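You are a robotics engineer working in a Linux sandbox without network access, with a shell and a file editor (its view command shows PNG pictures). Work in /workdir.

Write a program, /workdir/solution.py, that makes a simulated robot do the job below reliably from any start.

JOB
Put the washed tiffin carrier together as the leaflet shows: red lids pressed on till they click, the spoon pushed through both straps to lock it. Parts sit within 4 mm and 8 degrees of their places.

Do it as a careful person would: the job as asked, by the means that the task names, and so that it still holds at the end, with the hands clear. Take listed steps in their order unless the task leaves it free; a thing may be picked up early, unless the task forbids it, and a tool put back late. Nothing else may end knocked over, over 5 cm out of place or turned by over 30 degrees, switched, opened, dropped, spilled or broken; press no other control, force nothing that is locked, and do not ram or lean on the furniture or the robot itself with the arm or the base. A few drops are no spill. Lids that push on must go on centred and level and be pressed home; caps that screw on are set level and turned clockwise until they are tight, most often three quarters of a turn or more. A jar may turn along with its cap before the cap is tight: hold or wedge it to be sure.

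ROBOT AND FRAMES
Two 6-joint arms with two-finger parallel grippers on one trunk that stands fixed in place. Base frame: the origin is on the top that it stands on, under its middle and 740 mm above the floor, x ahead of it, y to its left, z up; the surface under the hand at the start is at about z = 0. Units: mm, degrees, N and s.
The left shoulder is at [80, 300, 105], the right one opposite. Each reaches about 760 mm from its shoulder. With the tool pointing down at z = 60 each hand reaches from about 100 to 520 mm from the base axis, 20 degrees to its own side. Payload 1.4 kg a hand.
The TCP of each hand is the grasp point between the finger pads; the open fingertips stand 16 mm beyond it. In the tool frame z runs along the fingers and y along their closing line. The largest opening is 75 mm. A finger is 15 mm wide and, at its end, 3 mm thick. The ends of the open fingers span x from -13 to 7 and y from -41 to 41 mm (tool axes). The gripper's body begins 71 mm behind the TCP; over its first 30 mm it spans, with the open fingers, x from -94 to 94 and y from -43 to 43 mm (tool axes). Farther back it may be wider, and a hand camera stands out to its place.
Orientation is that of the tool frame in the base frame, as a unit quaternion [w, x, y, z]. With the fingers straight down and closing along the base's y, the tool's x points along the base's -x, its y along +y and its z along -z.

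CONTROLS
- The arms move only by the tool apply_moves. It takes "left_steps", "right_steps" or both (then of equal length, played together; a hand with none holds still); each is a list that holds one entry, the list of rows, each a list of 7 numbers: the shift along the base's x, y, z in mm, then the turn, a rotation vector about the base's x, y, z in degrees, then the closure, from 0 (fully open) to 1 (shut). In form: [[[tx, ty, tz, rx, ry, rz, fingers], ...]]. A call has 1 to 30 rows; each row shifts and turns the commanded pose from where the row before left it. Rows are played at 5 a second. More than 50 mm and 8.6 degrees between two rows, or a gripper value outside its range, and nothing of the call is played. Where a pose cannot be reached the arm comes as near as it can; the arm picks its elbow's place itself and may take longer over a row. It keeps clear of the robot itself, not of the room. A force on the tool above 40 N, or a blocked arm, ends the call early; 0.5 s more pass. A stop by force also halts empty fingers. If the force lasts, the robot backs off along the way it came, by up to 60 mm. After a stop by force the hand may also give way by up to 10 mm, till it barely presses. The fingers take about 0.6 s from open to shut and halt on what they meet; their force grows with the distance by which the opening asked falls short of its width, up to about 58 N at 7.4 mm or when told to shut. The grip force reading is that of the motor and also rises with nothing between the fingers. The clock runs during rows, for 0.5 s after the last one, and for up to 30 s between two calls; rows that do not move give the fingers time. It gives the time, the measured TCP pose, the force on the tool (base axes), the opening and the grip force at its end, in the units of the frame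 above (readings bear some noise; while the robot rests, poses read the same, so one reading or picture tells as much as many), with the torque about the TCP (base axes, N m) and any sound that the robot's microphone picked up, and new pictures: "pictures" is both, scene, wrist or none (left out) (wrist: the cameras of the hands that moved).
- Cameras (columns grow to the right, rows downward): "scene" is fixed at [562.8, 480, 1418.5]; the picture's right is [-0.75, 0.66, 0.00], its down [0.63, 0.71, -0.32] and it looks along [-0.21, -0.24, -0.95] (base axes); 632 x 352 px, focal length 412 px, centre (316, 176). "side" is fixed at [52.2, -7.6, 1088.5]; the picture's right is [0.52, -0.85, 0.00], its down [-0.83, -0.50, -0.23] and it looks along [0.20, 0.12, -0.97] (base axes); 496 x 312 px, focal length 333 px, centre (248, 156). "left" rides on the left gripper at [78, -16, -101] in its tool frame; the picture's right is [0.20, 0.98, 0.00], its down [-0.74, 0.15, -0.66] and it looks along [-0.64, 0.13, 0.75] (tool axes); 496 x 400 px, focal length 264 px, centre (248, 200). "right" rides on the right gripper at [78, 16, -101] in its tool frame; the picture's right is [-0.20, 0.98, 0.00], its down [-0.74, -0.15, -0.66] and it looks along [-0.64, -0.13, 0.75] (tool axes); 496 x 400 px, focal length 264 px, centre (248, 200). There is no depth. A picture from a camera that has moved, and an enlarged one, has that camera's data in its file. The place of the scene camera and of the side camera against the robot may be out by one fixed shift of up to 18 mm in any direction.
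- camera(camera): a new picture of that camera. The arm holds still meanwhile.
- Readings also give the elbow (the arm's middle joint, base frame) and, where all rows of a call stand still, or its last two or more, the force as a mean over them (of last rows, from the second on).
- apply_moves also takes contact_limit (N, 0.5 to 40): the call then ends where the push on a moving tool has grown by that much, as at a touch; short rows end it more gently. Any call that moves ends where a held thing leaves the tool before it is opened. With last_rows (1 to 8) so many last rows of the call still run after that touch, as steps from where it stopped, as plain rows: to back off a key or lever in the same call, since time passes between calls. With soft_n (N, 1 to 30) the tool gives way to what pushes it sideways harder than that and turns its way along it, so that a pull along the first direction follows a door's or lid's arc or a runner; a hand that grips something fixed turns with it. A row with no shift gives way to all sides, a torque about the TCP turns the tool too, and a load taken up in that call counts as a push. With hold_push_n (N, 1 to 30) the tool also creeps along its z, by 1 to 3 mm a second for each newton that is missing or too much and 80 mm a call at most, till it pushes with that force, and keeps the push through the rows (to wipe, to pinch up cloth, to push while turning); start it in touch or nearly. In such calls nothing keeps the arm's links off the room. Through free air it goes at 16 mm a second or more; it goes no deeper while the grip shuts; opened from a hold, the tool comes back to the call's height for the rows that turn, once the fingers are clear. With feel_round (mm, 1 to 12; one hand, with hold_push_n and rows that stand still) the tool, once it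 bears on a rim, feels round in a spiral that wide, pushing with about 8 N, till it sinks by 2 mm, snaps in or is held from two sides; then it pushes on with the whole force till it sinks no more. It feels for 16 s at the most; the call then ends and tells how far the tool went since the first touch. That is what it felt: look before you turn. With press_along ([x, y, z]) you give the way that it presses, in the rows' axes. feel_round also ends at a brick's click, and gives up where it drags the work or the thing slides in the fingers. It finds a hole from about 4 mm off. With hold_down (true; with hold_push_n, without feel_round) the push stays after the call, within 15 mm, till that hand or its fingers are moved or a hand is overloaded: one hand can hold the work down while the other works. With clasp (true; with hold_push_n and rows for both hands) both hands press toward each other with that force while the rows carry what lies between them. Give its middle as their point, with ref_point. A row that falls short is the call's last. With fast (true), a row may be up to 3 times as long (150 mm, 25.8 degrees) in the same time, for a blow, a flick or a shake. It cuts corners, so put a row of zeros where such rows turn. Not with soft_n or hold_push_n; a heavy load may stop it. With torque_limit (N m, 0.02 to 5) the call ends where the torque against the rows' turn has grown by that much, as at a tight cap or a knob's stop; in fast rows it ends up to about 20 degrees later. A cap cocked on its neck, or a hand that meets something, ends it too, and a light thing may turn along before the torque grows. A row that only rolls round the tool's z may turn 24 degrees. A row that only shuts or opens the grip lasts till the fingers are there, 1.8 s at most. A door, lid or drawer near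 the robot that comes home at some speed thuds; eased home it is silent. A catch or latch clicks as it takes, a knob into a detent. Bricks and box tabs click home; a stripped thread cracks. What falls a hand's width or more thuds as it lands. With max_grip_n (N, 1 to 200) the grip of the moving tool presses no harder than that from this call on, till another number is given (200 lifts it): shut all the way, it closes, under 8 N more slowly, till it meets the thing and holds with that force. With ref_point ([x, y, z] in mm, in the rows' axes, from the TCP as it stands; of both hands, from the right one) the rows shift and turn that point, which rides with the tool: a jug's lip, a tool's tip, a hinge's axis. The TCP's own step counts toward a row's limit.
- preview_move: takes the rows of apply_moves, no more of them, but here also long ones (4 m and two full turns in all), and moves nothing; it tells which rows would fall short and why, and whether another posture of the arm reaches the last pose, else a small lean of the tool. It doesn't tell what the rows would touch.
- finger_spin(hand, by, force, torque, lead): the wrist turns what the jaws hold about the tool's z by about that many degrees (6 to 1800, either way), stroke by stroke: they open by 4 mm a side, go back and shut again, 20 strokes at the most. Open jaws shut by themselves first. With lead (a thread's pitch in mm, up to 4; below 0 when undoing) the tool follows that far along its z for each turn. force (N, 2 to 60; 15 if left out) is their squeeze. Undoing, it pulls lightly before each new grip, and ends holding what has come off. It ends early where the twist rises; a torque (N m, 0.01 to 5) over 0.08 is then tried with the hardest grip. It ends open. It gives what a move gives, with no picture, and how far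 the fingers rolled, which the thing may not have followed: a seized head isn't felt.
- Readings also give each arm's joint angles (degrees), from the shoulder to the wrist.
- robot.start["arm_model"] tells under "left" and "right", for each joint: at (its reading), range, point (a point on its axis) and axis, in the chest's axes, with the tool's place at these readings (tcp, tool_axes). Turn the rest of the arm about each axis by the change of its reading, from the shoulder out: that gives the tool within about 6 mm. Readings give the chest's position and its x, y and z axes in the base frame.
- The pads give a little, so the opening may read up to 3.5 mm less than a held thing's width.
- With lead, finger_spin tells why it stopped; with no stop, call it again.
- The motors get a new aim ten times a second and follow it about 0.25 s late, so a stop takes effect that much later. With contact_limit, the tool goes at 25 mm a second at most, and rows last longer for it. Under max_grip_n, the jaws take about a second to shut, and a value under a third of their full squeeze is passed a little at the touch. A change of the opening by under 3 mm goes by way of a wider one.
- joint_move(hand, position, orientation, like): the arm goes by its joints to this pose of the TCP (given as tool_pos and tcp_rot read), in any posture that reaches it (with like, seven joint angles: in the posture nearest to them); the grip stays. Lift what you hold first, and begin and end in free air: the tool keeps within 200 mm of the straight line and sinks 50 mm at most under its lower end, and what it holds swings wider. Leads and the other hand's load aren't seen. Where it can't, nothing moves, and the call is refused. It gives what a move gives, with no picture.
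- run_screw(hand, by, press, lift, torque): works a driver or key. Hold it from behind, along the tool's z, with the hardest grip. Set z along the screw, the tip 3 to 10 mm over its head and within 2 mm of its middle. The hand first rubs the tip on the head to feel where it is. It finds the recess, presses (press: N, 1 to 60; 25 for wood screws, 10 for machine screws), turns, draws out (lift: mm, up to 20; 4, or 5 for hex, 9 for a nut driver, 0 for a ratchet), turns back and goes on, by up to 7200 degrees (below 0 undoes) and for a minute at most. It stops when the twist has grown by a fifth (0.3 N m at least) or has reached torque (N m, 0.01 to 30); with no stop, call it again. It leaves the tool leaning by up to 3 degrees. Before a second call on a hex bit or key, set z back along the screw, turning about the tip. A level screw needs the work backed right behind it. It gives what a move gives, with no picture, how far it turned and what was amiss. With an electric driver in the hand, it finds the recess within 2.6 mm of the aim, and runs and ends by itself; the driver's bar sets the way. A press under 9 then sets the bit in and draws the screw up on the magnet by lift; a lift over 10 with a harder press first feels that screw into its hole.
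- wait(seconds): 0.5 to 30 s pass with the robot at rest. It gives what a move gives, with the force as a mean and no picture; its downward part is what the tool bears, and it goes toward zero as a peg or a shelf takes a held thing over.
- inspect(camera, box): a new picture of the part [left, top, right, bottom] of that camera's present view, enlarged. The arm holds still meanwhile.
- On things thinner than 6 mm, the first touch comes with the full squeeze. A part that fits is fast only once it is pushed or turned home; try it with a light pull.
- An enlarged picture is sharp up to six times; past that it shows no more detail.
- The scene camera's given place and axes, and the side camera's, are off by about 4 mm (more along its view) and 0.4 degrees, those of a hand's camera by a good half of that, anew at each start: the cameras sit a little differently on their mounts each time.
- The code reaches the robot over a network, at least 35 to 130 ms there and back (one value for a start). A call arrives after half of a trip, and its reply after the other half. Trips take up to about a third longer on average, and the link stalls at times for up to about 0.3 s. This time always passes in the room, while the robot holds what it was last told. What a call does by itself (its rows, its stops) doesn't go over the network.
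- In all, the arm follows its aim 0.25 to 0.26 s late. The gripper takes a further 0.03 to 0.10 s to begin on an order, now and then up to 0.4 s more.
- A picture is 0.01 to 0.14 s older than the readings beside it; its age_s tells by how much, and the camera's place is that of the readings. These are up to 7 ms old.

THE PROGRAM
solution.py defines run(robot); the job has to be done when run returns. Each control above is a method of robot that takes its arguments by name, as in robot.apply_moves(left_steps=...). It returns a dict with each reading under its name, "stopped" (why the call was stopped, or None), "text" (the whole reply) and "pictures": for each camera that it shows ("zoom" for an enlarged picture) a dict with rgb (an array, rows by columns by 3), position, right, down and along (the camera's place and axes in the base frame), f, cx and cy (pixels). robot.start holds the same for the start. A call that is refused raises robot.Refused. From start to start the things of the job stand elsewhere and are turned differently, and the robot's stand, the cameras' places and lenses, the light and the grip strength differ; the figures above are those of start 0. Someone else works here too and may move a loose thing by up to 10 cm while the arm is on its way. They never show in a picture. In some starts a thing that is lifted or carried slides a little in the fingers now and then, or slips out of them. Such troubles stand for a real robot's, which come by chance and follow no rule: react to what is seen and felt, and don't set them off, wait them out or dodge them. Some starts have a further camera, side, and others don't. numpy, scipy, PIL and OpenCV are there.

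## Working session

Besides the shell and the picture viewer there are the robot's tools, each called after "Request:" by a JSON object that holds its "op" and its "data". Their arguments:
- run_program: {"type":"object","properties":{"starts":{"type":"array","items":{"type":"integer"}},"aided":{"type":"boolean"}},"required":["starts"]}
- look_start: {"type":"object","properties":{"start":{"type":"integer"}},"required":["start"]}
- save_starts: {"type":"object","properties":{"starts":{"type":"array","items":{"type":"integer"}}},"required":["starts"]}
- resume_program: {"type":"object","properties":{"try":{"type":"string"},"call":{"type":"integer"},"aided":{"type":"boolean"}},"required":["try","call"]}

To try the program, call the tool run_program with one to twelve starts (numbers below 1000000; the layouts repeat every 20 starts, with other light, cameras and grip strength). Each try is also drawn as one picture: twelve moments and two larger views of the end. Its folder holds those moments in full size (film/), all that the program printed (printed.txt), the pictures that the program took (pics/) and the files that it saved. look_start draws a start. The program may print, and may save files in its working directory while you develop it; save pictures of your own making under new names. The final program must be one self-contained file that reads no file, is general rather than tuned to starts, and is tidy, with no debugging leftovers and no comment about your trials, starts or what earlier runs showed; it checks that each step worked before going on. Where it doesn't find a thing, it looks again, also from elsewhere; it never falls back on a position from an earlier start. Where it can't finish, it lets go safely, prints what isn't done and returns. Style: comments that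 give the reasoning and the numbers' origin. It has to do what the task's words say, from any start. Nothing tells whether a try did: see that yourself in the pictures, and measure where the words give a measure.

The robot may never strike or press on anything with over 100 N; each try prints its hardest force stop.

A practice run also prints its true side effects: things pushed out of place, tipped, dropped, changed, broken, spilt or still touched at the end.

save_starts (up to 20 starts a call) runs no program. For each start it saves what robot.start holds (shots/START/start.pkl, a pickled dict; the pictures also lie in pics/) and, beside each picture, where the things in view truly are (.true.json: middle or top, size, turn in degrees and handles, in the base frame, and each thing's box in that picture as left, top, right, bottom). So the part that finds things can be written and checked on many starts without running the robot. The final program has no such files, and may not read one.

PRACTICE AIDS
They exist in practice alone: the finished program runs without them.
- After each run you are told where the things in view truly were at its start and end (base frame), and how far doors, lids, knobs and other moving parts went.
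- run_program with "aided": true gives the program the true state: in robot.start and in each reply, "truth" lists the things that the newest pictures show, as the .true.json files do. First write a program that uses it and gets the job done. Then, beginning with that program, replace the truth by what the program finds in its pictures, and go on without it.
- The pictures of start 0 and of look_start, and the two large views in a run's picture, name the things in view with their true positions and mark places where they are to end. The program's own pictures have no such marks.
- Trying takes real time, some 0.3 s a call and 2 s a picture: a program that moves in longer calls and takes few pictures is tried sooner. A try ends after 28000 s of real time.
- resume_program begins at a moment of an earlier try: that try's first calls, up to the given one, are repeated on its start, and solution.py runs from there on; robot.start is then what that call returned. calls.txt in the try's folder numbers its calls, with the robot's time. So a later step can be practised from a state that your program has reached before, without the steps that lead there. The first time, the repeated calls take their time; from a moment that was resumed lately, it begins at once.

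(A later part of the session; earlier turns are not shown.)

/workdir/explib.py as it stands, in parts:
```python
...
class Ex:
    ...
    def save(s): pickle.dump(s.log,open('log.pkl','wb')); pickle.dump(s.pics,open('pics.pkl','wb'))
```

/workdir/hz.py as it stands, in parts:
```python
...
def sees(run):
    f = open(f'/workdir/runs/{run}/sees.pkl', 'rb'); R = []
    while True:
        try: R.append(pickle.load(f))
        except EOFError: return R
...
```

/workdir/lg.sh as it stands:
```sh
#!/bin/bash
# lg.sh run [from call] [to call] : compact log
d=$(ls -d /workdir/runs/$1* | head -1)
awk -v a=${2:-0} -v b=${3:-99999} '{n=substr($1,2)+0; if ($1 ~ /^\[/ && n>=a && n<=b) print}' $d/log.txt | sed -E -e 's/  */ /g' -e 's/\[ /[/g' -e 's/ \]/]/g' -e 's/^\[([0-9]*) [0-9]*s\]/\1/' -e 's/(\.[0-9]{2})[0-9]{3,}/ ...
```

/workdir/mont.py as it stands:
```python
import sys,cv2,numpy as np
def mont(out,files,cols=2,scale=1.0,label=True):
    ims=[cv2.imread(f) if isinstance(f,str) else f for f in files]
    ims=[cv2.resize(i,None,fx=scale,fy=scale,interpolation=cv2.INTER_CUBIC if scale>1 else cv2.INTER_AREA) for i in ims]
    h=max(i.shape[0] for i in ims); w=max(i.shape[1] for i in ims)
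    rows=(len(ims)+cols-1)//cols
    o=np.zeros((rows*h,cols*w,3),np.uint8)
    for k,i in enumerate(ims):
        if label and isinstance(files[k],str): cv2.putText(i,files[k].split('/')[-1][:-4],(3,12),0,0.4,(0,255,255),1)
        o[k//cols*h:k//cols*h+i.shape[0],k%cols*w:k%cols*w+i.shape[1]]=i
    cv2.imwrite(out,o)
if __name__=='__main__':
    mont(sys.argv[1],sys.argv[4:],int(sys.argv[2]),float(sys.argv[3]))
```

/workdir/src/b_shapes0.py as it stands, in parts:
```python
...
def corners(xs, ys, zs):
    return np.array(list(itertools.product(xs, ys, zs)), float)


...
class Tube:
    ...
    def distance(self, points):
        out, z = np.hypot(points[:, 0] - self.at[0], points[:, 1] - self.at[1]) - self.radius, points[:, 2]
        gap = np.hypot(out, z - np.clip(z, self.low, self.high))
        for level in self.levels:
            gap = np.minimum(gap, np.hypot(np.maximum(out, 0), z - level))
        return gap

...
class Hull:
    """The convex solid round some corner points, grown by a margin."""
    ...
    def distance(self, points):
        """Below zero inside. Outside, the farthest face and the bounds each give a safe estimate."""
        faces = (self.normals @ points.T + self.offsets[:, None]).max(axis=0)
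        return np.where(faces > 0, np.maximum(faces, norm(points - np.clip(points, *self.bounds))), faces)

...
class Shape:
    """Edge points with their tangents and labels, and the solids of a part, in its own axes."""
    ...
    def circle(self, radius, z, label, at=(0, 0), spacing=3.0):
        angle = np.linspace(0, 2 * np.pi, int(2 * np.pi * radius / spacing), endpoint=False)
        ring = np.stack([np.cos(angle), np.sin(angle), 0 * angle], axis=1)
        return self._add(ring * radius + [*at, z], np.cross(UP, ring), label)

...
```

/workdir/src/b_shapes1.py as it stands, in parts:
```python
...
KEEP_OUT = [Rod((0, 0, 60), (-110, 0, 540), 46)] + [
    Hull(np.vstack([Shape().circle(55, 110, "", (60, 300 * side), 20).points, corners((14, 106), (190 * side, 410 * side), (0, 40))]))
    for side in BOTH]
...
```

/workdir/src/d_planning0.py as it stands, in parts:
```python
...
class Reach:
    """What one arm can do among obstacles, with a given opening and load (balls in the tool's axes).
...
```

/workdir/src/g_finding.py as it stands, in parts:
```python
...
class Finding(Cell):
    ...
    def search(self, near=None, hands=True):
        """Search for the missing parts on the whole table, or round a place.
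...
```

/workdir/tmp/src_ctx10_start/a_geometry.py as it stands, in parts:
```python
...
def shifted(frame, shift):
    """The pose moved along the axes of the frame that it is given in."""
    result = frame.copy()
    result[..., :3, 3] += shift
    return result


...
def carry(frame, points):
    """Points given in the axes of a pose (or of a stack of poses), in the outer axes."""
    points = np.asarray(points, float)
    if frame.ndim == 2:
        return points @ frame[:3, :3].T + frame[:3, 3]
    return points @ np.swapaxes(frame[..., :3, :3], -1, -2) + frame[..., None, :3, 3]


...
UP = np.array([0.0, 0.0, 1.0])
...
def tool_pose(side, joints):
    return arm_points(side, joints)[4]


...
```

```bash
cd /workdir; cat > tmp/ref2.py <<'E'
from hz import *
import re
R = sees('027_start50'); H=[]
L = open('/workdir/runs/027_start50/log.txt').read().split('\n')
for i,l in enumerate(L):
    if 'glide' in l and 'out of reach' in l:
        n=int(l[1:].split()[0]); z=float(re.search(r'z=([\d.]+)',l).group(1)); m=float(re.search(r'miss \[(.*?)\]',l).group(1).split()[2])
        r=[r for r in R if r['n']<n][-1]
        prev=[x for x in L[:i] if 'glide' in x and int(x[1:].split()[0])<r['n']][-1]
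        z0=float(re.search(r'z=([\d.]+)',prev).group(1))-float(re.search(r'miss \[(.*?)\]',prev).group(1).split()[2])
        T = shifted(tool_pose(1, r['joints']['left']), ((z-m)-z0)*UP)
        rr = Reach(1, np.zeros(6), np.eye(4), KEEP_OUT, 59); H.append((carry(T, rr.balls[:,:3]), rr.balls[:,3]))
for y0 in (200,195,190,185):
  for h in (20,40,50,60,70):
    s=Hull(np.vstack([Shape().circle(55, 110, "", (60, -300), 20).points, corners((14, 106), (-y0, -410), (0, h))]))
    print(y0,h,np.array([(s.distance(p)-r).min() for p,r in H]).round(0))
for r0 in (55,70,85,100):
    s=Hull(np.vstack([Shape().circle(r0, 110, "", (60, -300), 20).points, corners((14, 106), (-190, -410), (0, 40))]))
    print(r0,np.array([(s.distance(p)-r).min() for p,r in H]).round(0))
E
python3 tmp/ref2.py; W=170 ./lg.sh 027_start50 181 206
```

```text
200 20 [19. 37. 25. 25. 31. 25. 29. 28.]
200 40 [16. 31. 20. 19. 22. 20. 21. 20.]
200 50 [13. 26. 14. 14. 17. 15. 16. 15.]
200 60 [10. 21. 10.  9. 13. 10. 11. 11.]
200 70 [ 6. 14.  6.  5. 10.  6. 10.  9.]
195 20 [19. 34. 25. 24. 27. 25. 26. 25.]
195 40 [12. 28. 16. 16. 19. 17. 18. 17.]
195 50 [ 8. 23. 10. 10. 13. 11. 12. 11.]
195 60 [ 5. 18.  6.  4.  8.  5.  7.  6.]
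195 70 [ 2. 10.  2.  2.  7.  3.  5.  5.]
190 20 [18. 32. 21. 21. 24. 22. 23. 22.]
190 40 [ 7. 25. 12. 12. 15. 13. 14. 13.]
190 50 [ 5. 20.  6.  6.  9.  7.  8.  7.]
190 60 [ 0. 14.  1.  0.  4.  1.  3.  2.]
190 70 [-2.  7. -2. -3.  2. -2.  1.  0.]
185 20 [14. 30. 18. 18. 21. 19. 20. 19.]
185 40 [ 3. 22.  9.  9. 12. 10. 11. 10.]
185 50 [-0. 18.  2.  3.  6.  4.  5.  4.]
185 60 [-4. 12. -3. -3. -0. -3. -2. -3.]
185 70 [-7.  4. -6. -7. -2. -6. -4. -4.]
55 [ 7. 25. 12. 12. 15. 13. 14. 13.]
70 [ 8. 21. 11. 10. 13. 11. 12. 11.]
85 [ 1. 13.  4.  4. 11.  4. 10.  9.]
100 [-8.  1. -8. -8.  2. -7.  1. -0.]
181 glide l z=79.7 miss [1.1 1.8 5.1] 1.0 F [-0. -1. -3.] 
181 fetch pot left lack 2.03 seat [2.63 -4.3] [62.36 -158.1 0.03] tilt 20.00 [0.95 2.93 38.43]
181 move pot left 0.0 [190. 100. 0.] 0.0 0
181 PICK left pot
185 see 185 pot: OK 0.96/1/188 [0.2 -0.1 0.5 -0.2 0.1 -0.] sd [0.7 0.9 0.9]
186 glide l z=93.5 miss [-0. 0.4 1.7] 0.9 F [0. 1. -2.] 
187 glide l z=93.5 miss [-0.5 0.5 1.5] 0.8 F [-1. 3. -2.] 
188 glide l z=93.5 miss [-0.5 0.6 1.2] 0.5 F [0. -2. 0.] 
189 glide l z=80.7 miss [0.4 -1.4 1.3] 0.4 F [0. -6. 1.] 
190 glide l z=68.0 miss [0. 0.8 -2.2] 0.1 F [0. 1. 2.] 
191 reply {'left hand out of reach, approached as far as the arm can': "row 2 (row 2: the arm would meet the robot's body; short by 4.0 mm and 0.0 degrees)"}
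191 glide l z=55.3 miss [-0.1 0.9 -3.1] 0.3 F [0. 0. 1.] left hand out of reach, approached as far as the arm can
191 TROUBLE the fingers met something on their way to the pot
193 glide l z=78.3 miss [-0.6 2.2 2.2] 0.5 F [-0. 1. -2.] 
194 glide l z=98.3 miss [-0.9 1.2 1.6] 0.5 F [-1. -1. -2.] 
194 fetch pot left lack 2.03 seat [2.64 -4.33] [62.44 -157.88 0.03] tilt 20.00 [0.95 2.93 38.43]
194 move pot left 0.0 [190. 100. 0.] 0.0 0
194 PICK left pot
197 see 197 pot: OK 0.98/6/188 [1.7 -0.1 0.2 -0.1 -0.1 -0.] sd [0.7 0.9 0.9]
198 glide l z=93.4 miss [-1.1 -0.4 -1.9] 0.3 F [-0. -5. 2.] 
199 glide l z=80.7 miss [-0.1 -0.8 -0.1] 0.3 F [-0. -6. 2.] 
200 glide l z=68.0 miss [-0.8 0.1 -0.6] 0.2 F [-0. -6. 2.] 
201 glide l z=55.2 miss [0.1 -0.9 -0.1] 0.1 F [1. -3. 1.] 
203 see 203 pot: OK 0.95/0/188 [-0.2 -0.1 0.3 -0.1 0. -0.] sd [0.6 0.7 0.8]
204 reply {'left hand out of reach, approached as far as the arm can': "row 1 (row 1: the arm would meet the robot's body; short by 5.0 mm and 0.0 degrees)"}
204 glide l z=45.8 miss [-0.6 -0.7 -8.5] 0.2 F [0. -4. 0.] left hand out of reach, approached as far as the arm can
204 TROUBLE the fingers met something on their way to the pot
206 glide l z=75.2 miss [1.8 0.8 -2.3] 0.4 F [0. -1. -3.] 
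```

```bash
cd /workdir; for r in 47 59; do grep -n -E "TROUBLE|width|fetch red|PICK|move " runs/027_start$r/log.txt | grep -B3 -A2 TROUBLE | head -24 | cut -c1-200; done; grep -n "def floor_at" -A14 src/g_finding.py
```

```text
924:[821 1056s] fetch red lid right lack 0.0 seat [-0.73 -0.18] [ 187.72 -441.5     4.  ] tilt 30.0 [-4.5   0.   19.86]
925:[821 1056s] PICK right red lid
942:[842 1084s]    width 52.6
947:[845 1092s] TROUBLE the red lid isn't where it was
950:[851 1099s] fetch red lid left lack 3.0928003490781832 seat [-0.73 -0.17] [327.43  89.74   0.  ] tilt 46.0 [ 3.24  5.61 18.65]
951:[851 1099s] move red lid left 0.0 [210. 160.   4.] 0.0 0
952:[851 1099s] PICK left red lid
954:[855 1108s] TROUBLE the red lid isn't where it was
957:[861 1117s] fetch red lid left lack 3.092794567940819 seat [-0.73 -0.17] [307.81  94.83   4.  ] tilt 46.0 [ 3.24  5.61 18.65]
958:[861 1117s] move red lid left 0.0 [210. 160.   4.] 0.0 0
959:[861 1117s] PICK left red lid
961:[865 1126s] TROUBLE the red lid isn't where it was
964:[871 1135s] fetch red lid left lack 3.0927901995885163 seat [-0.73 -0.17] [303.21  85.53   0.  ] tilt 46.0 [ 2.    6.16 18.65]
965:[871 1135s] move red lid left 0.0 [210. 160.   4.] 0.0 0
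966:[871 1135s] PICK left red lid
968:[875 1144s] TROUBLE the red lid isn't where it was
972:[920 1199s] fetch red lid right lack 0.0 seat [-0.73 -0.17] [ 248.01 -355.66    4.  ] tilt 30.0 [-2.25 -3.9  19.86]
973:[920 1199s] PICK right red lid
985:[937 1227s]    width 50.1
1010:[955 1258s] TROUBLE the frame isn't where it was
846:[759 1008s] fetch red lid right lack 0.0 seat [-0.84 -0.02] [ 449.44 -442.52    4.  ] tilt 20.00000000000003 [-3.08  0.   19.93]
847:[759 1008s] PICK right red lid
860:[777 1038s]    width 53.2
865:[780 1046s] TROUBLE the red lid isn't where it was
868:[818 1095s] fetch red lid right lack 0.0 seat [-0.84 -0.02] [ 533.59 -276.17   -0.  ] tilt 20.00000000000003 [-3.08  0.   19.93]
869:[818 1095s] PICK right red lid
883:[837 1122s]    width 50.4
907:[856 1164s] TROUBLE the frame isn't where it was
29:    def floor_at(self, spots):
30-        """The level of the table or tray at these spots, and how far they are from a tray's rim."""
31-        inside = np.max([(tray.shape.bounds[1, :2] - np.abs(carry(inverse(tray.pose), spots)[..., :2])).min(axis=-1)
32-                         for tray in self.trays], axis=0)
33-        return TRAY_FLOOR * (inside > 0), np.abs(inside - 2) - 2
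34-
35-    def overlook(self, camera, pictures, area):
36-        """The plan view from a camera, and a node for the axes of that view."""
37-        for picture in pictures:
38-            picture.frame = camera.pose
39-        view = plan_view(pictures, area)
40-        return view, Node(camera, inverse(camera.pose) @ view.frame)
41-
42-    def scan(self, name, spots):
43-        """A fixed camera's plan view of these spots, from pictures enlarged to nearly a pixel a millimetre."""
```

```bash
cd /workdir; cat src/g_finding.py
```

```text
# A find must show some likeness to its kind; more if any small ring or straight edge resembles it.
LIKE = {POT: 0.72, SPOON: 0.78, HANDLE: 0.62}
# Large things are looked for first: a tin's well looks much like a pot, and so does a red lid.
GROUPS = ((YELLOW_TRAY,), (CREAM_TRAY,), (FRAME, TWO_WELL_TIN, GROOVED_TIN, FLAT_LID, KNOB_LID),
          (POT_LID, LONG_DIVIDER, SHORT_DIVIDER, HANDLE), (POT, SPOON))
# Outward turns of an arm, times its bearings (upright, stretched up, folded), in which it may wait for a survey.
STANDBY = np.array([(-out, *bearing) for out in (0, 45, 90, -30)
                    for bearing in (REST[1:], (-10, 50, -30, 90, 90), (-10, 50, -30, 90, -90), FOLDED[1:])])
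FIXTURES = {LONG_DIVIDER: HOLDER, SHORT_DIVIDER: HOLDER, SPOON: RESTS}


def far_or_near(in_camera):
    """The doubt of a thing's pose along the line of sight, from a camera whose height is off by about 12 mm."""
    sight = np.append(unit(inverse(in_camera)[:3, 3]), [0, 0, 0])
    return 12 ** 2 * np.outer(sight, sight)


class Finding(Cell):
    """The cell with its ways to find things of which it doesn't know where they are."""

    def __init__(self, robot):
        super().__init__(robot)
        # The fixed cameras may be out by a shift of up to 18 mm, and by 4 mm and 0.4 degrees more.
        self.posts = {name: self.belief.add(Node(None, lens.frame), 11, 11, 12, 0.4, 0.4, 0.4)
                      for name, lens in self.lenses.items() if name not in SIDE}
        self.missing, self.mirages = [], []

    def floor_at(self, spots):
        """The level of the table or tray at these spots, and how far they are from a tray's rim."""
        inside = np.max([(tray.shape.bounds[1, :2] - np.abs(carry(inverse(tray.pose), spots)[..., :2])).min(axis=-1)
                         for tray in self.trays], axis=0)
        return TRAY_FLOOR * (inside > 0), np.abs(inside - 2) - 2

    def overlook(self, camera, pictures, area):
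        """The plan view from a camera, and a node for the axes of that view."""
        for picture in pictures:
            picture.frame = camera.pose
        view = plan_view(pictures, area)
        return view, Node(camera, inverse(camera.pose) @ view.frame)

    def scan(self, name, spots):
        """A fixed camera's plan view of these spots, from pictures enlarged to nearly a pixel a millimetre."""
        lens, camera = self.snap(name), self.posts[name]
        seen, size = carry(inverse(camera.pose), spots), np.array([lens.width, lens.height])
        pixels, pictures = lens.pixels(seen), [lens]
        pixels = pixels[lens.inside(pixels, 0)]
        if len(pixels):
            tile = size * np.clip(lens.f / np.median(seen[:, 2]) / 0.9, 1 / 6, 1)
            low, high = bounds_of(pixels, 8)
            counts = np.ceil((high - low) / tile / 0.95).astype(int)
            for step in np.ndindex(*counts):
                share = np.where(counts > 1, step / np.maximum(counts - 1, 1), 0.5)
                corner = np.clip(low + (high - low - tile) * share, 0, size - tile)
                if ((pixels > corner) & (pixels < corner + tile)).all(axis=1).mean() > 0.006:
                    pictures.append(self.snap(name, [*corner, *(corner + tile)]))
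        return self.overlook(camera, pictures, bounds_of(spots[:, :2], 20))

    def judge(self, view, camera, kind, place):
        """Fit a thing of this kind near a place, if most of it would show."""
        part, back = Part(kind, None, place), inverse(view.frame)
        if self.in_view(view, camera, part) < 0.55:
            return None
        if kind.circle and kind.period:
            part.local = max((place @ upright(0, 0, 0, yaw) for yaw in range(0, kind.period, 6)),
                             key=lambda turned: Outline(view, kind.shape, back @ turned).lie(view, 2.5))
        doubt = variances(2.5, 2.5, 3 if kind is SPOON else 1, 0.4, 0.4, 3 if kind.period else 0.1) + far_or_near(back @ part.pose)
        return fit_pose(view, kind.shape, back @ part.pose, doubt, self.blockers(camera, part), 600)

    def detect(self, view, camera, kinds):
        """The best finds of these kinds (each as often as it is listed), as kinds and fits.

        Two things can't stand in one place, so the better of two such finds rules the other out.
        """
        standing = [(part.kind, part.pose) for part in (self.parts if self.room else self.trays) if part.parent is None and part.kind.radius]
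        finds = []
        for kind in dict.fromkeys(kinds):
            own, fits = view.only(kind.colour), []
            for place in likely_places(own, kind, TRAY_FLOOR / 2 + (kind is SPOON) * SPOON_REST):
                if self.room:
                    place[2, 3] += self.floor_at(place[:3, 3])[0] - TRAY_FLOOR / 2
                walled = self.room and (self.room.solid.distance(carry(place, [30 * UP]))[0] < 10
                                        or (inverse(self.room.pose) @ place)[0, 3] < TABLE_EDGE + 20)
                refuted = any(other is kind and norm(place[:2, 3] - at.place[:2]) < 20 for other, at in self.mirages)
                if len(fits) < kinds.count(kind) + (11 if kind.circle else 6) and not (
                        walled or refuted or any(overlap(kind, place, *other) for other in standing)):
                    fits += filter(None, [self.judge(own, camera, kind, place)])
            # Each feature has to show: but for its bowl, the spoon looks like any straight rim.
            finds += [(kind, fit) for fit in fits if fit.likeness > LIKE.get(kind, 0.56)
                      and all((fit.labels == label).sum() >= 20 for label in set(kind.plan_labels))]
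        wanted, result = list(kinds), []
        for kind, fit in sorted(finds, key=lambda find: -find[1].likeness):
            if kind in wanted and not any(overlap(kind, view.frame @ fit.in_camera, *other) for other in standing):
                wanted.remove(kind)
                standing.append((kind, view.frame @ fit.in_camera))
                result.append((kind, fit))
        return result

    def enter_find(self, part, camera, fit):
        """Believe a part to stand on the table where a fit has it."""
        place = camera.pose @ fit.in_camera
        floor = self.floor_at(place[:3, 3])[0] if self.room else 0.0
        on_rests = part.kind is SPOON
        self.belief.reset(part, None, upright(*place[:2, 3], floor + on_rests * SPOON_REST, yaw_of(place)),
                          100, 100, 5 if on_rests else 0.2, 0.1, 0.1, 30 if part.kind.period else 0.1)
        # Such a small picture tells the direction well, but the distance hardly at all.
        noise = variances(1, 1, 1, 2, 2, 1) + 4 * far_or_near(fit.in_camera)
        self.belief.assume(part, camera, fit.in_camera, np.linalg.solve(np.eye(6) + fit.information @ noise, fit.information))

    def take_in(self, view, camera):
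        """Look for the missing parts in a plan view; the trays first, since they tell where the room is."""
        for group in GROUPS:
            kinds = [part.kind for part in self.missing if part.kind in group]
            for kind, fit in self.detect(view, camera, kinds) if self.room or group in GROUPS[:2] else ():
                part = next(part for part in self.missing if part.kind is kind)
                self.enter_find(part, camera, fit)
                self.missing.remove(part)
                self.hazards = [] if kind is FRAME else self.hazards
                self.parts += [other for other in self.everything if other.rides_on(part) and self.room]
                self.trays += [part] * (not self.room)
                view.frame = camera.pose
                say("found", kind.name, part.place.round(), round(yaw_of(part.pose)), round(fit.likeness, 2))
            if len(self.trays) == 2 and not self.room:
                yellow, cream = self.trays
                yaw = np.mean([wrapped(yaw_of(tray.pose), 90) for tray in self.trays])
                corner = upright(*(yellow.place + cream.place) / 2, yaw) @ pose(-BETWEEN_TRAYS)
                self.room = Part(ROOM, yellow, inverse(yellow.pose) @ corner)

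    def stand_by(self, camera, spots, weights):
        """Take the arms to where they hide least of these spots from a camera. Returns which spots show."""
        shown = np.ones(len(spots), bool)
        for arm in self.arms:
            # A held part stays low. Turning outward has to wait till the walls are known.
            postures = STANDBY[3::4] if arm.held else STANDBY if self.room else STANDBY[:4]
            postures = postures[self.reach_on_the_way(arm).clearance(postures) > ROOMY]
            present, hidden = arm.joints, []
            for joints in (*postures, present):
                arm.links.set_joints(joints)
                hidden.append(Shape(*arm.solids()).hides(spots, camera.place))
            costs = np.array(hidden) @ weights + norm((np.vstack([postures, present]) - present) * MM_PER_DEGREE) / 500
            best = int(np.argmin(costs))
            if best < len(postures):
                self.travel(arm, postures[best])
            shown &= ~hidden[best]
        return shown

    def sweep(self, spot):
        """Look round a spot with the hand camera that gets the best view from above."""
        for arm in sorted(self.arms, key=lambda arm: (bool(arm.held), -arm.side * spot[1])):
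            self.rest(self.other(arm))
            views = self.viewpoints(arm, spot, (260, 330, 400), (50, 65, 80))
            if len(views):
                heights = (tool_pose(arm.side, views) @ arm.camera.local)[:, 2, 3]
                self.travel(arm, views[np.argmax(np.minimum(heights, 300) - norm((views - arm.joints) * MM_PER_DEGREE) / 10)])
                self.pause()
                return self.take_in(*self.overlook(arm.camera, [self.snap(arm.name)] * 2, bounds_of(spot[None, :2], 200)))

    def search(self, near=None, hands=True):
        """Search for the missing parts on the whole table, or round a place.

        Each fixed camera looks twice, the second time at what the arms hid. Then the hands' cameras look.
        """
        spots = np.array([(x, y, 20.0) for x in np.arange(*TABLE[:, 0], 20) for y in np.arange(*TABLE[:, 1], 20)])
        if near is not None:
            spots = spots[norm((spots - near)[:, :2]) < 200]
        likely = np.exp(-(norm((spots - ((330, 0, 0) if near is None else near))[:, :2]) / (520 if near is None else 130)) ** 4)
        for name, camera in self.posts.items():
            weights = likely
            for _ in range(3 if near is None else 2):
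                if self.missing and weights.max() > 0.3:
                    weights = np.where(self.stand_by(camera, spots, weights), 0.1 * weights, weights)
                    self.take_in(*self.scan(name, spots))
        if hands and self.room:
            likely = likely * (self.room.solid.distance(spots) > 15)
            while self.missing and likely.max() > 0.5:
                spot = spots[np.argmax(likely)]
                likely = likely * (norm(spots - spot) > (150 if near is None else 95))
                self.sweep(spot)

    def survey(self, kinds):
        """Find the room and all the things in it."""
        self.missing = [self.belief.add(Part(kind, None, np.eye(4)), *np.zeros(6)) for kind in kinds]
        self.everything = self.missing + [self.belief.add(Part(FIXTURES[part.kind], part, np.eye(4)), *np.zeros(6))
                                          for part in self.missing if part.kind in FIXTURES]
        for arm in self.arms:
            self.rest(arm)
        self.search(hands=False)
        if not self.room:
            raise Trouble("the trays aren't seen")

    def leave_fixtures(self, part):
        for other in self.everything:
            if other.parent is part and other.kind in FIXTURES.values():
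                self.belief.hand_over(other, None)

    def refind(self, part):
        """Search for a part that isn't where it was believed to be; what stands on it has gone with it."""
        for arm in self.arms:
            self.rest(arm)
        self.leave_fixtures(part)
        self.belief.hand_over(part, None)
        if not part.confirmed:
            self.mirages.append((part.kind, Node(self.room, inverse(self.room.pose) @ part.pose)))
        if part.kind is FRAME:  # it is tall, and may be anywhere within 10 cm
            self.hazards = [Placed(Hull(corners((-150, 150), (-150, 150), (0, STRAP_TOP))), upright(*part.place))]
        self.parts = [other for other in self.parts if not other.rides_on(part)]
        self.missing.append(part)
        self.search(part.place)

    def known(self, kind):
        """The parts of a kind that stand on the table, after a search if none is known."""
        for attempt in range(3):
            parts = [part for part in self.parts if part.kind is kind and part.parent is None]
            if parts:
                return parts
            if attempt:
                self.mirages = []  # a close look may have been wrong to rule a place out
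            if attempt < 2:
                self.search()
        raise Missing(f"the {kind.name} isn't found")
```

```bash
cd /workdir; python3 - <<'E'
import glob,re
for f in sorted(glob.glob('runs/02[57]_start*/log.txt')):
    cur=None
    for l in open(f):
        if 'PLACE' in l: cur=l.split('PLACE')[1].strip()
        if cur and ('tin' in cur or 'knob' in cur) and ('enter' in l or 'slid' in l or 'TROUBLE' in l):
            m=re.search(r'enter (\S+) (\d+) (\w+) \[(.*?)\]',l)
            if m:
                v=[float(x) for x in m.group(4).split()]
                if v[1]>2.3 or v[2]>2.5 or v[3]>2.5 or int(m.group(2))>0: print(f[5:16],cur,l.strip()[:130])
            else: print(f[5:16],cur,l.strip()[:130])
E
```

```text
025_start21 left two-well tin [98 137s]    enter 6 0 True [-1.43  2.66  0.46  0.33]
025_start23 left deep tin [461 565s] TROUBLE the deep tin isn't seen in the hand
025_start23 left deep tin [465 569s] TROUBLE the deep tin isn't seen in the hand
025_start23 left deep tin [467 570s] TROUBLE the deep tin sits badly in the hand
025_start23 left deep tin [507 620s] TROUBLE the deep tin isn't where it was
025_start23 left deep tin [830 1128s] TROUBLE no free way for the right arm
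025_start24 left deep tin [387 510s]    enter 6 0 True [-0.54  2.73  0.87  0.41]
025_start25 left two-well tin [136 192s]    enter 6 0 False [-2.17  2.53  0.19  0.19]
025_start27 right two-well tin [104 151s]    enter 6 0 False [-1.78  3.15  0.57  0.19]
025_start27 left deep tin [347 464s]    enter 6 0 True [0.1  2.66 0.81 0.26]
025_start28 left two-well tin [92 139s]    enter 6 0 True [-1.44  2.95  0.59  0.42]
025_start28 left deep tin [325 430s]    enter 6 0 True [0.87 3.55 1.39 1.  ]
025_start28 left knobbed lid [1106 1396s] TROUBLE the fingers met something on their way to the handle
025_start28 left knobbed lid [1121 1410s] TROUBLE the fingers met something on their way to the handle
025_start28 left knobbed lid [1139 1427s] TROUBLE the fingers met something on their way to the handle
025_start28 left knobbed lid [1156 1443s] TROUBLE the fingers met something on their way to the handle
025_start28 left knobbed lid [1172 1459s] TROUBLE the fingers met something on their way to the handle
025_start28 left knobbed lid [1187 1474s] TROUBLE the fingers met something on their way to the handle
025_start28 left knobbed lid [1203 1490s] TROUBLE the fingers met something on their way to the handle
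025_start28 left knobbed lid [1220 1506s] TROUBLE the fingers met something on their way to the handle
025_start30 left two-well tin [116 166s] TROUBLE the pot isn't where it was
025_start34 left two-well tin [113 163s]    enter 6 0 True [-0.97  3.3   0.96  0.23]
025_start36 right two-well tin [153 215s]    enter 6 0 False [-2.37  3.06  0.35  0.4 ]
027_start41 left two-well tin [101 142s]    enter 6 0 True [-2.24  2.79  0.26  0.35] [-2.14 -1.78 -2.24 -0.18  0.19 -0.35]
027_start41 left two-well tin [761 927s]    slid [ -1.56  -0.11   4.87   2.23 -10.56  -6.  ]
027_start41 left two-well tin [769 936s] TROUBLE the left hand doesn't get to where it is sent
027_start41 left two-well tin [811 982s]    enter 6 0 False [ 5.61 10.33  3.23  0.09] [ -0.89 -10.29   5.61  -3.15   0.72  -0.07]
027_start41 left two-well tin [814 984s]    slid [-0.64 -0.07  0.78 -3.47  0.62 -2.04]
027_start41 left two-well tin [828 996s]    slid [-1.26  0.33  1.76 -0.7   0.05 -3.24]
027_start41 left two-well tin [828 996s]    enter 6 1 False [2.59 5.38 3.11 2.12] [-3.12 -4.38  2.59 -3.07  0.49 -2.11]
027_start41 left two-well tin [842 1007s]    slid [-3.33 -0.95  3.98 -2.66 -0.31 -2.91]
027_start41 left two-well tin [842 1007s]    enter 6 2 False [1.84 3.64 2.65 3.54] [ 0.78 -3.55  1.84 -2.65  0.07 -3.54]
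027_start41 left two-well tin [859 1021s]    enter 6 3 True [3.27 2.21 3.18 2.8 ] [-0.52 -2.15  3.27 -3.06  0.86  2.82]
027_start41 left two-well tin [862 1024s]    slid [-0.53 -0.09  0.53  0.67  0.28  3.37]
027_start41 left two-well tin [876 1035s]    slid [ 2.65 -0.18 -3.06  0.24  0.15 -0.93]
027_start41 left two-well tin [876 1035s]    enter 6 4 False [ 4.47 12.6   3.44  0.4 ] [ -3.38 -12.14   4.47  -3.37   0.7   -0.38]
027_start41 left two-well tin [879 1038s]    slid [-1.47 -0.69  1.86  1.63  0.09  3.08]
027_start41 left two-well tin [893 1049s]    enter 6 5 False [2.79 5.57 3.42 0.08] [-1.95 -5.22  2.79 -3.27  1.01  0.11]
027_start41 left two-well tin [910 1063s]    enter 6 6 False [3.48 9.46 3.5  0.02] [-4.7  -8.21  3.48 -3.23  1.36  0.02]
027_start41 left two-well tin [927 1077s]    slid [ 2.23  0.46 -2.74 -0.74  0.3  -2.51]
027_start41 left two-well tin [927 1077s]    enter 6 7 False [ 4.44 13.07  3.77  0.7 ] [ -0.72 -13.05   4.44  -3.73   0.6   -0.68]
027_start41 left two-well tin [939 1086s]    slid [ 2.24  1.28 -2.53  1.31  0.38  2.64]
027_start41 left two-well tin [939 1086s]    enter 6 8 False [3.69 5.41 3.51 0.93] [-2.56 -4.77  3.69 -3.37  0.97  0.96]
027_start41 left two-well tin [956 1100s]    slid [ 2.33 -0.32 -2.81  3.63  0.23  2.86]
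027_start41 left two-well tin [956 1100s]    enter 6 9 False [ 4.56 10.51  3.59  2.58] [ -1.61 -10.38   4.56  -3.5    0.78   2.61]
027_start41 left two-well tin [962 1108s] TROUBLE the two-well tin doesn't go into its place
027_start43 left two-well tin [174 204s]    enter 6 0 True [-0.91  3.44  1.14  0.12] [-3.14  1.41 -0.91  1.07  0.41 -0.12]
027_start44 left deep tin [358 492s]    slid [ -2.14   0.02   3.35   1.31 -17.33  -6.79]
027_start44 left deep tin [374 508s]    slid [ 1.06 -0.6  -0.15 -3.67 -6.29  2.78]
027_start44 left deep tin [384 516s]    enter 6 0 False [-0.19  5.72  1.26  0.29] [-5.22 -2.32 -0.19 -0.17  1.25 -0.28]
027_start44 left deep tin [390 522s] TROUBLE the deep tin doesn't sit right
027_start44 left deep tin [460 602s]    enter 6 0 False [0.06 2.33 0.57 0.27] [-1.6  -1.69  0.06 -0.38  0.42 -0.26]
027_start44 left two-well tin [799 990s]    slid [ 1.72  0.15  1.33  0.05 -9.31 -0.4 ]
027_start44 left two-well tin [811 1001s]    slid [ 1.3   0.02  0.24 -0.21 -4.56 -0.73]
027_start44 left two-well tin [816 1007s] TROUBLE the two-well tin has slid too far in the hand
027_start47 left deep tin [363 486s]    enter 6 0 False [-0.4   3.54  0.67  0.01] [-3.25 -1.41 -0.4  -0.01  0.67 -0.01]
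027_start48 left deep tin [348 428s]    enter 6 0 False [-0.01  2.5   0.32  0.44] [-0.43 -2.47 -0.01 -0.25 -0.19  0.44]
027_start50 left two-well tin [110 157s]    enter 6 0 True [-2.28  2.92  0.37  0.19] [-2.51 -1.51 -2.28  0.33  0.17 -0.19]
027_start52 left deep tin [422 536s]    enter 6 0 True [0.3  2.73 0.82 0.01] [-1.36 -2.37  0.3  -0.82  0.09  0.01]
027_start54 left two-well tin [145 177s]    enter 6 0 True [-2.04  2.9   0.13  0.33] [-2.64 -1.21 -2.04 -0.05  0.12 -0.33]
027_start54 left knobbed lid [1218 1512s]    slid [  2.39   0.23   0.71   0.18 -11.09  -0.91]
027_start56 left deep tin [398 521s]    enter 6 0 False [-0.17  3.26  0.27  0.11] [-3.   -1.27 -0.17  0.06  0.26  0.11]
```

```bash
cd /workdir; for r in 025_start25 027_start41 027_start44 027_start54 027_start56; do echo == $r; grep -v glide runs/$r/log.txt | grep -A400 "PUT spoon" | grep -E "after|truth|TROUBLE|enter|slid" | cut -c1-170| tail -9; grep -i -E "frame|spoon" runs/$r/printed.txt | tail -3 | cut -c1-300; done; ls runs/027_start41; ls runs/027_start41/film
```

```text
== 025_start25
[1210 1482s]    enter 156.2 0 False [155.34   2.53   1.61   0.49]
[1227 1498s]    enter 156.2 1 False [150.04   9.96   2.19   6.14]
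[1238 1512s] TROUBLE the spoon sticks on its way in
[1267 1548s]    enter 156.2 0 False [149.14   1.27   0.27   0.3 ]
[1311 1594s]    enter 22.900000000000002 0 False [22.07  1.24 13.66  2.48]
[1328 1610s]    enter 22.900000000000002 1 False [18.43  1.5   0.43  1.38]
[1343 1632s]    after True [0.66 0.18 0.35 0.66]
[1343 1632s]    truth locking spoon [285.0, 133.0, 167.0] -91.0 0 [164.0, 170.0] belief [284.46 133.49 170.06] -90.6
== 027_start41
[1474 1704s]    enter 156.2 0 False [152.5    0.99   0.55   0.1 ] [152.5    0.32  -0.94   0.44  -0.34  -0.1 ]
[1480 1713s] TROUBLE the spoon sticks on its way in
[1511 1752s]    enter 156.2 0 False [153.86   0.74   0.05   0.21] [153.86  -0.74  -0.02   0.02  -0.05  -0.21]
[1558 1801s]    enter 22.900000000000002 0 False [18.96  0.62  0.17  0.05] [18.96 -0.62  0.07  0.04  0.16  0.05]
[1575 1826s]    after True [1.16 0.5  0.34 0.23]
[1575 1826s]    truth locking spoon [311.0, 151.0, 167.0] -99.0 0 [163.0, 171.0] belief [315.67 153.25 169.55] -98.8
== 027_start44
[1284 1530s]    after True [-0.09  0.93  0.01  0.06]
[1328 1591s]    enter 156.2 0 False [151.84   0.51   5.85   0.04] [151.84  -0.49   0.15  -5.85  -0.05   0.04]
[1367 1631s]    enter 22.900000000000002 0 False [18.26  0.51  0.72  0.03] [18.26 -0.33 -0.39 -0.72 -0.06 -0.03]
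[1382 1650s]    after True [0.5  2.88 2.71 0.18]
[1382 1650s]    truth carrying handle [301.0, 10.0, 191.0] 93.0 1 [162.0, 219.0] belief [298.12  18.49 168.53] 92.8
[1382 1650s]    truth locking spoon [299.0, 23.0, 167.0] 93.0 0 [164.0, 170.0] belief [298.12  18.49 168.53] 92.8
== 027_start54
[1350 1660s]    enter 156.2 0 False [152.77   2.07   0.91   0.07] [152.77  -0.5   -2.01   0.01  -0.91   0.07]
[1356 1669s] TROUBLE the spoon sticks on its way in
[1385 1706s]    enter 156.2 0 False [151.68   0.27   0.56   0.05] [151.68  -0.27  -0.05  -0.07  -0.56   0.05]
[1427 1749s]    enter 22.900000000000002 0 False [18.09  1.18  0.54  0.29] [18.09  0.7  -0.95  0.36 -0.4  -0.28]
[1435 1757s]    slid [-0.98 -0.12  1.55 -0.22 -3.05  0.11]
[1442 1770s]    after True [-5.75  2.74 13.64  1.04]
[1442 1770s] TROUBLE the spoon doesn't sit right
[1453 1782s] TROUBLE the spoon isn't where it was
Not done, because the spoon isn't found. Still to be put in: spoon.
== 027_start56
[1179 1454s]    after True [-0.29  4.86  0.18  0.38]
[1228 1520s]    enter 156.2 0 False [150.86   1.42   5.89   0.53] [150.86  -1.34   0.46  -5.88  -0.26   0.52]
[1259 1550s]    slid [ 0.29  0.2   1.17  1.06 -2.88 -0.22]
[1269 1558s]    enter 22.900000000000002 0 False [19.63  0.78  0.73  0.26] [19.63  0.7  -0.35 -0.66 -0.31  0.26]
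[1284 1579s]    after True [0.5  0.84 0.14 0.82]
[1284 1579s]    truth carrying handle [296.0, 0.0, 191.0] -89.0 1 [162.0, 220.0] belief [295.42   9.66 169.76] 91.6
[1284 1579s]    truth locking spoon [293.0, 13.0, 167.0] 91.0 0 [164.0, 171.0] belief [295.42   9.66 169.76] 91.6
calls.txt
film
film.png
log.txt
pics
printed.txt
sees.pkl
solution.py
state_0041.pkl
state_0060.pkl
state_0107.pkl
state_0126.pkl
state_0153.pkl
state_0173.pkl
state_0202.pkl
state_0219.pkl
state_0248.pkl
state_0267.pkl
state_0299.pkl
state_0318.pkl
state_0359.pkl
state_0379.pkl
state_0404.pkl
state_0407.pkl
state_0442.pkl
state_0458.pkl
state_0497.pkl
state_0514.pkl
state_0540.pkl
state_0558.pkl
state_0668.pkl
state_0687.pkl
state_0728.pkl
state_0746.pkl
state_0771.pkl
state_0964.pkl
state_0988.pkl
state_1011.pkl
state_1052.pkl
state_1069.pkl
state_1098.pkl
state_1118.pkl
state_1143.pkl
state_1161.pkl
state_1188.pkl
state_1205.pkl
state_1232.pkl
state_1249.pkl
state_1269.pkl
state_1286.pkl
state_1316.pkl
state_1339.pkl
state_1368.pkl
state_1388.pkl
state_1428.pkl
state_1445.pkl
state_1485.pkl
00_0s.png
01_55s.png
02_105s.png
03_164s.png
04_253s.png
05_393s.png
06_647s.png
07_801s.png
08_987s.png
09_1213s.png
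10_1497s.png
11_1830s.png
```

```bash
cd /workdir; grep -E "truth (carry|black)" runs/027_start41/log.txt; W=150 ./lg.sh 027_start41 1556 1580; S=1.3 C=3 python3 vs.py 027_start41 1566 1567 1568 1569 1575 2>&1 | tail -3
```

```text
[1368 1588s]    truth black-knobbed lid [314.0, 165.0, 152.0] -141.0 1 [141.0, 164.0] belief [317.39 164.52 142.26] -51.1
[1428 1654s]    truth carrying handle [315.0, 165.0, 191.0] 81.0 1 [162.0, 220.0] belief [317.56 164.85 162.87] 81.1
1557 see 1557 spoon: OK 0.62/5/128 [-0.1 0.1 0.6 0. 0.4 -0.] sd [0.3 0.1 0.4]
1557 see 1557 handle: OK 0.78/2/177 0.79/1/170 [0.4 0.8 0.5 0. 0. 0.3] sd [0.7 0.8 0.7]
1557 see 1557 knobbed lid: OK 0.59/1/91 [0.2 0.3 -0.2 -0. -0.1 -0.1] sd [0.5 0.6 0.2]
1557 see 1557 frame: OK 0.86/4/310 [1. -0.2 0. -0. -0.1 -0.1] sd [0.7 0.5 0.2]
1558 see 1558 handle: OK 0.78/0/323 0.77/0/322 [0. -0.3 -0. 0.1 -0.1 -0.1] sd [1. 1. 1.]
1558 see 1558 knobbed lid: OK 0.76/2/189 [-0.3 -0.2 0.1 0. -0.1 0.] sd [0.3 0.7 0.2]
1558 see 1558 frame: OK 0.70/0/158 [-0. 0.2 -0.1 0. 0. 0.] sd [0.5 0.7 0.2]
1558 see 1558 spoon: OK 0.66/9/195 [-0.2 -0. -0.5 0. -0.6 0.1] sd [0.6 0.5 0.4]
1558 enter 22.90 0 False [18.96 0.62 0.17 0.05] [18.96 -0.62 0.07 0.04 0.16 0.05]
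1559 glide r z=169.9 miss [0. -1.5 -0.8] 0.3 F [-2. -5. -4.] 
1561 see 1561 spoon: OK 0.60/2/122 [-0. -0. 0.4 0. 0.2 -0.] sd [0.3 0. 0.4]
1561 see 1561 handle: OK 0.75/1/179 0.77/0/177 [0.1 0. 0.1 0.1 0.1 0.1] sd [0.5 0.5 0.4]
1561 see 1561 knobbed lid: OK 0.67/2/108 [-0.4 0.1 0.1 0. -0.1 0.] sd [0.3 0.4 0.2]
1561 see 1561 frame: OK 0.89/1/277 [0.2 -0.3 -0. -0.1 -0. -0.] sd [0.5 0.4 0.2]
1562 see 1562 handle: OK 0.78/1/329 0.78/0/329 [-0.1 -0.1 -0. 0. -0. -0.] sd [0.3 0.4 0.1]
1562 see 1562 knobbed lid: OK 0.79/1/189 [-0.1 -0.1 0.1 -0. -0.1 -0.] sd [0.2 0.5 0.1]
1562 see 1562 frame: OK 0.67/0/163 [0.1 0.1 -0. 0. -0. 0.] sd [0.3 0.5 0.1]
1562 see 1562 spoon: OK 0.60/6/188 [-0.1 -0. -0.8 0.1 -0.4 0.] sd [0.5 0.4 0.3]
1563 glide r z=169.9 miss [-0.5 -1. -0.9] 0.3 F [-4. -5. -5.] 
1565 see 1565 spoon: OK 0.68/0/115 [-0. -0. 0.1 0. 0.1 -0.] sd [0.3 0. 0.4]
1565 see 1565 knobbed lid: OK 0.66/3/120 0.64/1/113 [-0.7 -0.2 0. -0.1 0. 0.1] sd [0.4 0.5 0.4]
1565 see 1565 handle: OK 0.72/1/171 0.71/1/172 [-0. -0. 0.1 0.1 0.1 0.1] sd [0.4 0.2 0.2]
1565 see 1565 frame: OK 0.88/1/234 [0.3 0. 0. -0. -0. -0.] sd [0.5 0.3 0.2]
1566 see 1566 handle: OK 0.79/1/315 0.79/0/316 [-0. -0.1 -0.1 0. -0. -0.] sd [0.2 0.3 0.1]
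1566 see 1566 knobbed lid: OK 0.79/1/189 [-0.1 -0. 0. -0. -0. -0.] sd [0.1 0.4 0.1]
1566 see 1566 frame: OK 0.67/1/161 [0. 0.1 -0.1 0. -0. 0.] sd [0.3 0.4 0.1]
1566 see 1566 spoon: OK 0.58/4/188 [-0.2 0.1 -0.3 0. -0.4 0.] sd [0.5 0.3 0.3]
1567 glide r z=169.9 miss [-1.3 -0.2 1.3] 0.3 F [4. 5. 3.] 
1568 glide r z=169.9 miss [-0.7 0. -0.2] 0.4 F [-3. -2. -2.] 
1572 glide r z=211.9 miss [-1. -3.3 -4.] 0.8 F [-4. -4. -3.] 
1573 glide r z=241.9 miss [-0.6 -1.5 -1.5] 0.7 F [-5. -6. -5.] 
1575 see 1575 spoon: OK 0.74/11/134 0.81/1/84 [2.7 0.7 -1.7 -0. 0.2 -0.3] sd [1.1 1.2 0.9]
1575 after True [1.16 0.5 0.34 0.23]
1575 truth locking spoon [311.0, 151.0, 167.0] -99.0 0 [163.0, 171.0] belief [315.67 153.25 169.55] -98.8
```

```bash
cd /workdir; S=1.7 C=2 python3 vs.py 027_start41 1566 1575; RAW=1 S=1.7 C=2 python3 vs.py 027_start41 1566 1575 >/dev/null; cp tmp/a.png tmp/b.png; S=1.7 C=2 python3 vs.py 027_start41 1566 1575; python3 -c "
from PIL import Image
a=Image.open('tmp/a.png');b=Image.open('tmp/b.png');c=Image.new('RGB',(a.width,a.height*2));c.paste(a,(0,0));c.paste(b,(0,a.height));c.save('tmp/a.png');print(c.size)"
```

```text
(1686, 1360)
```

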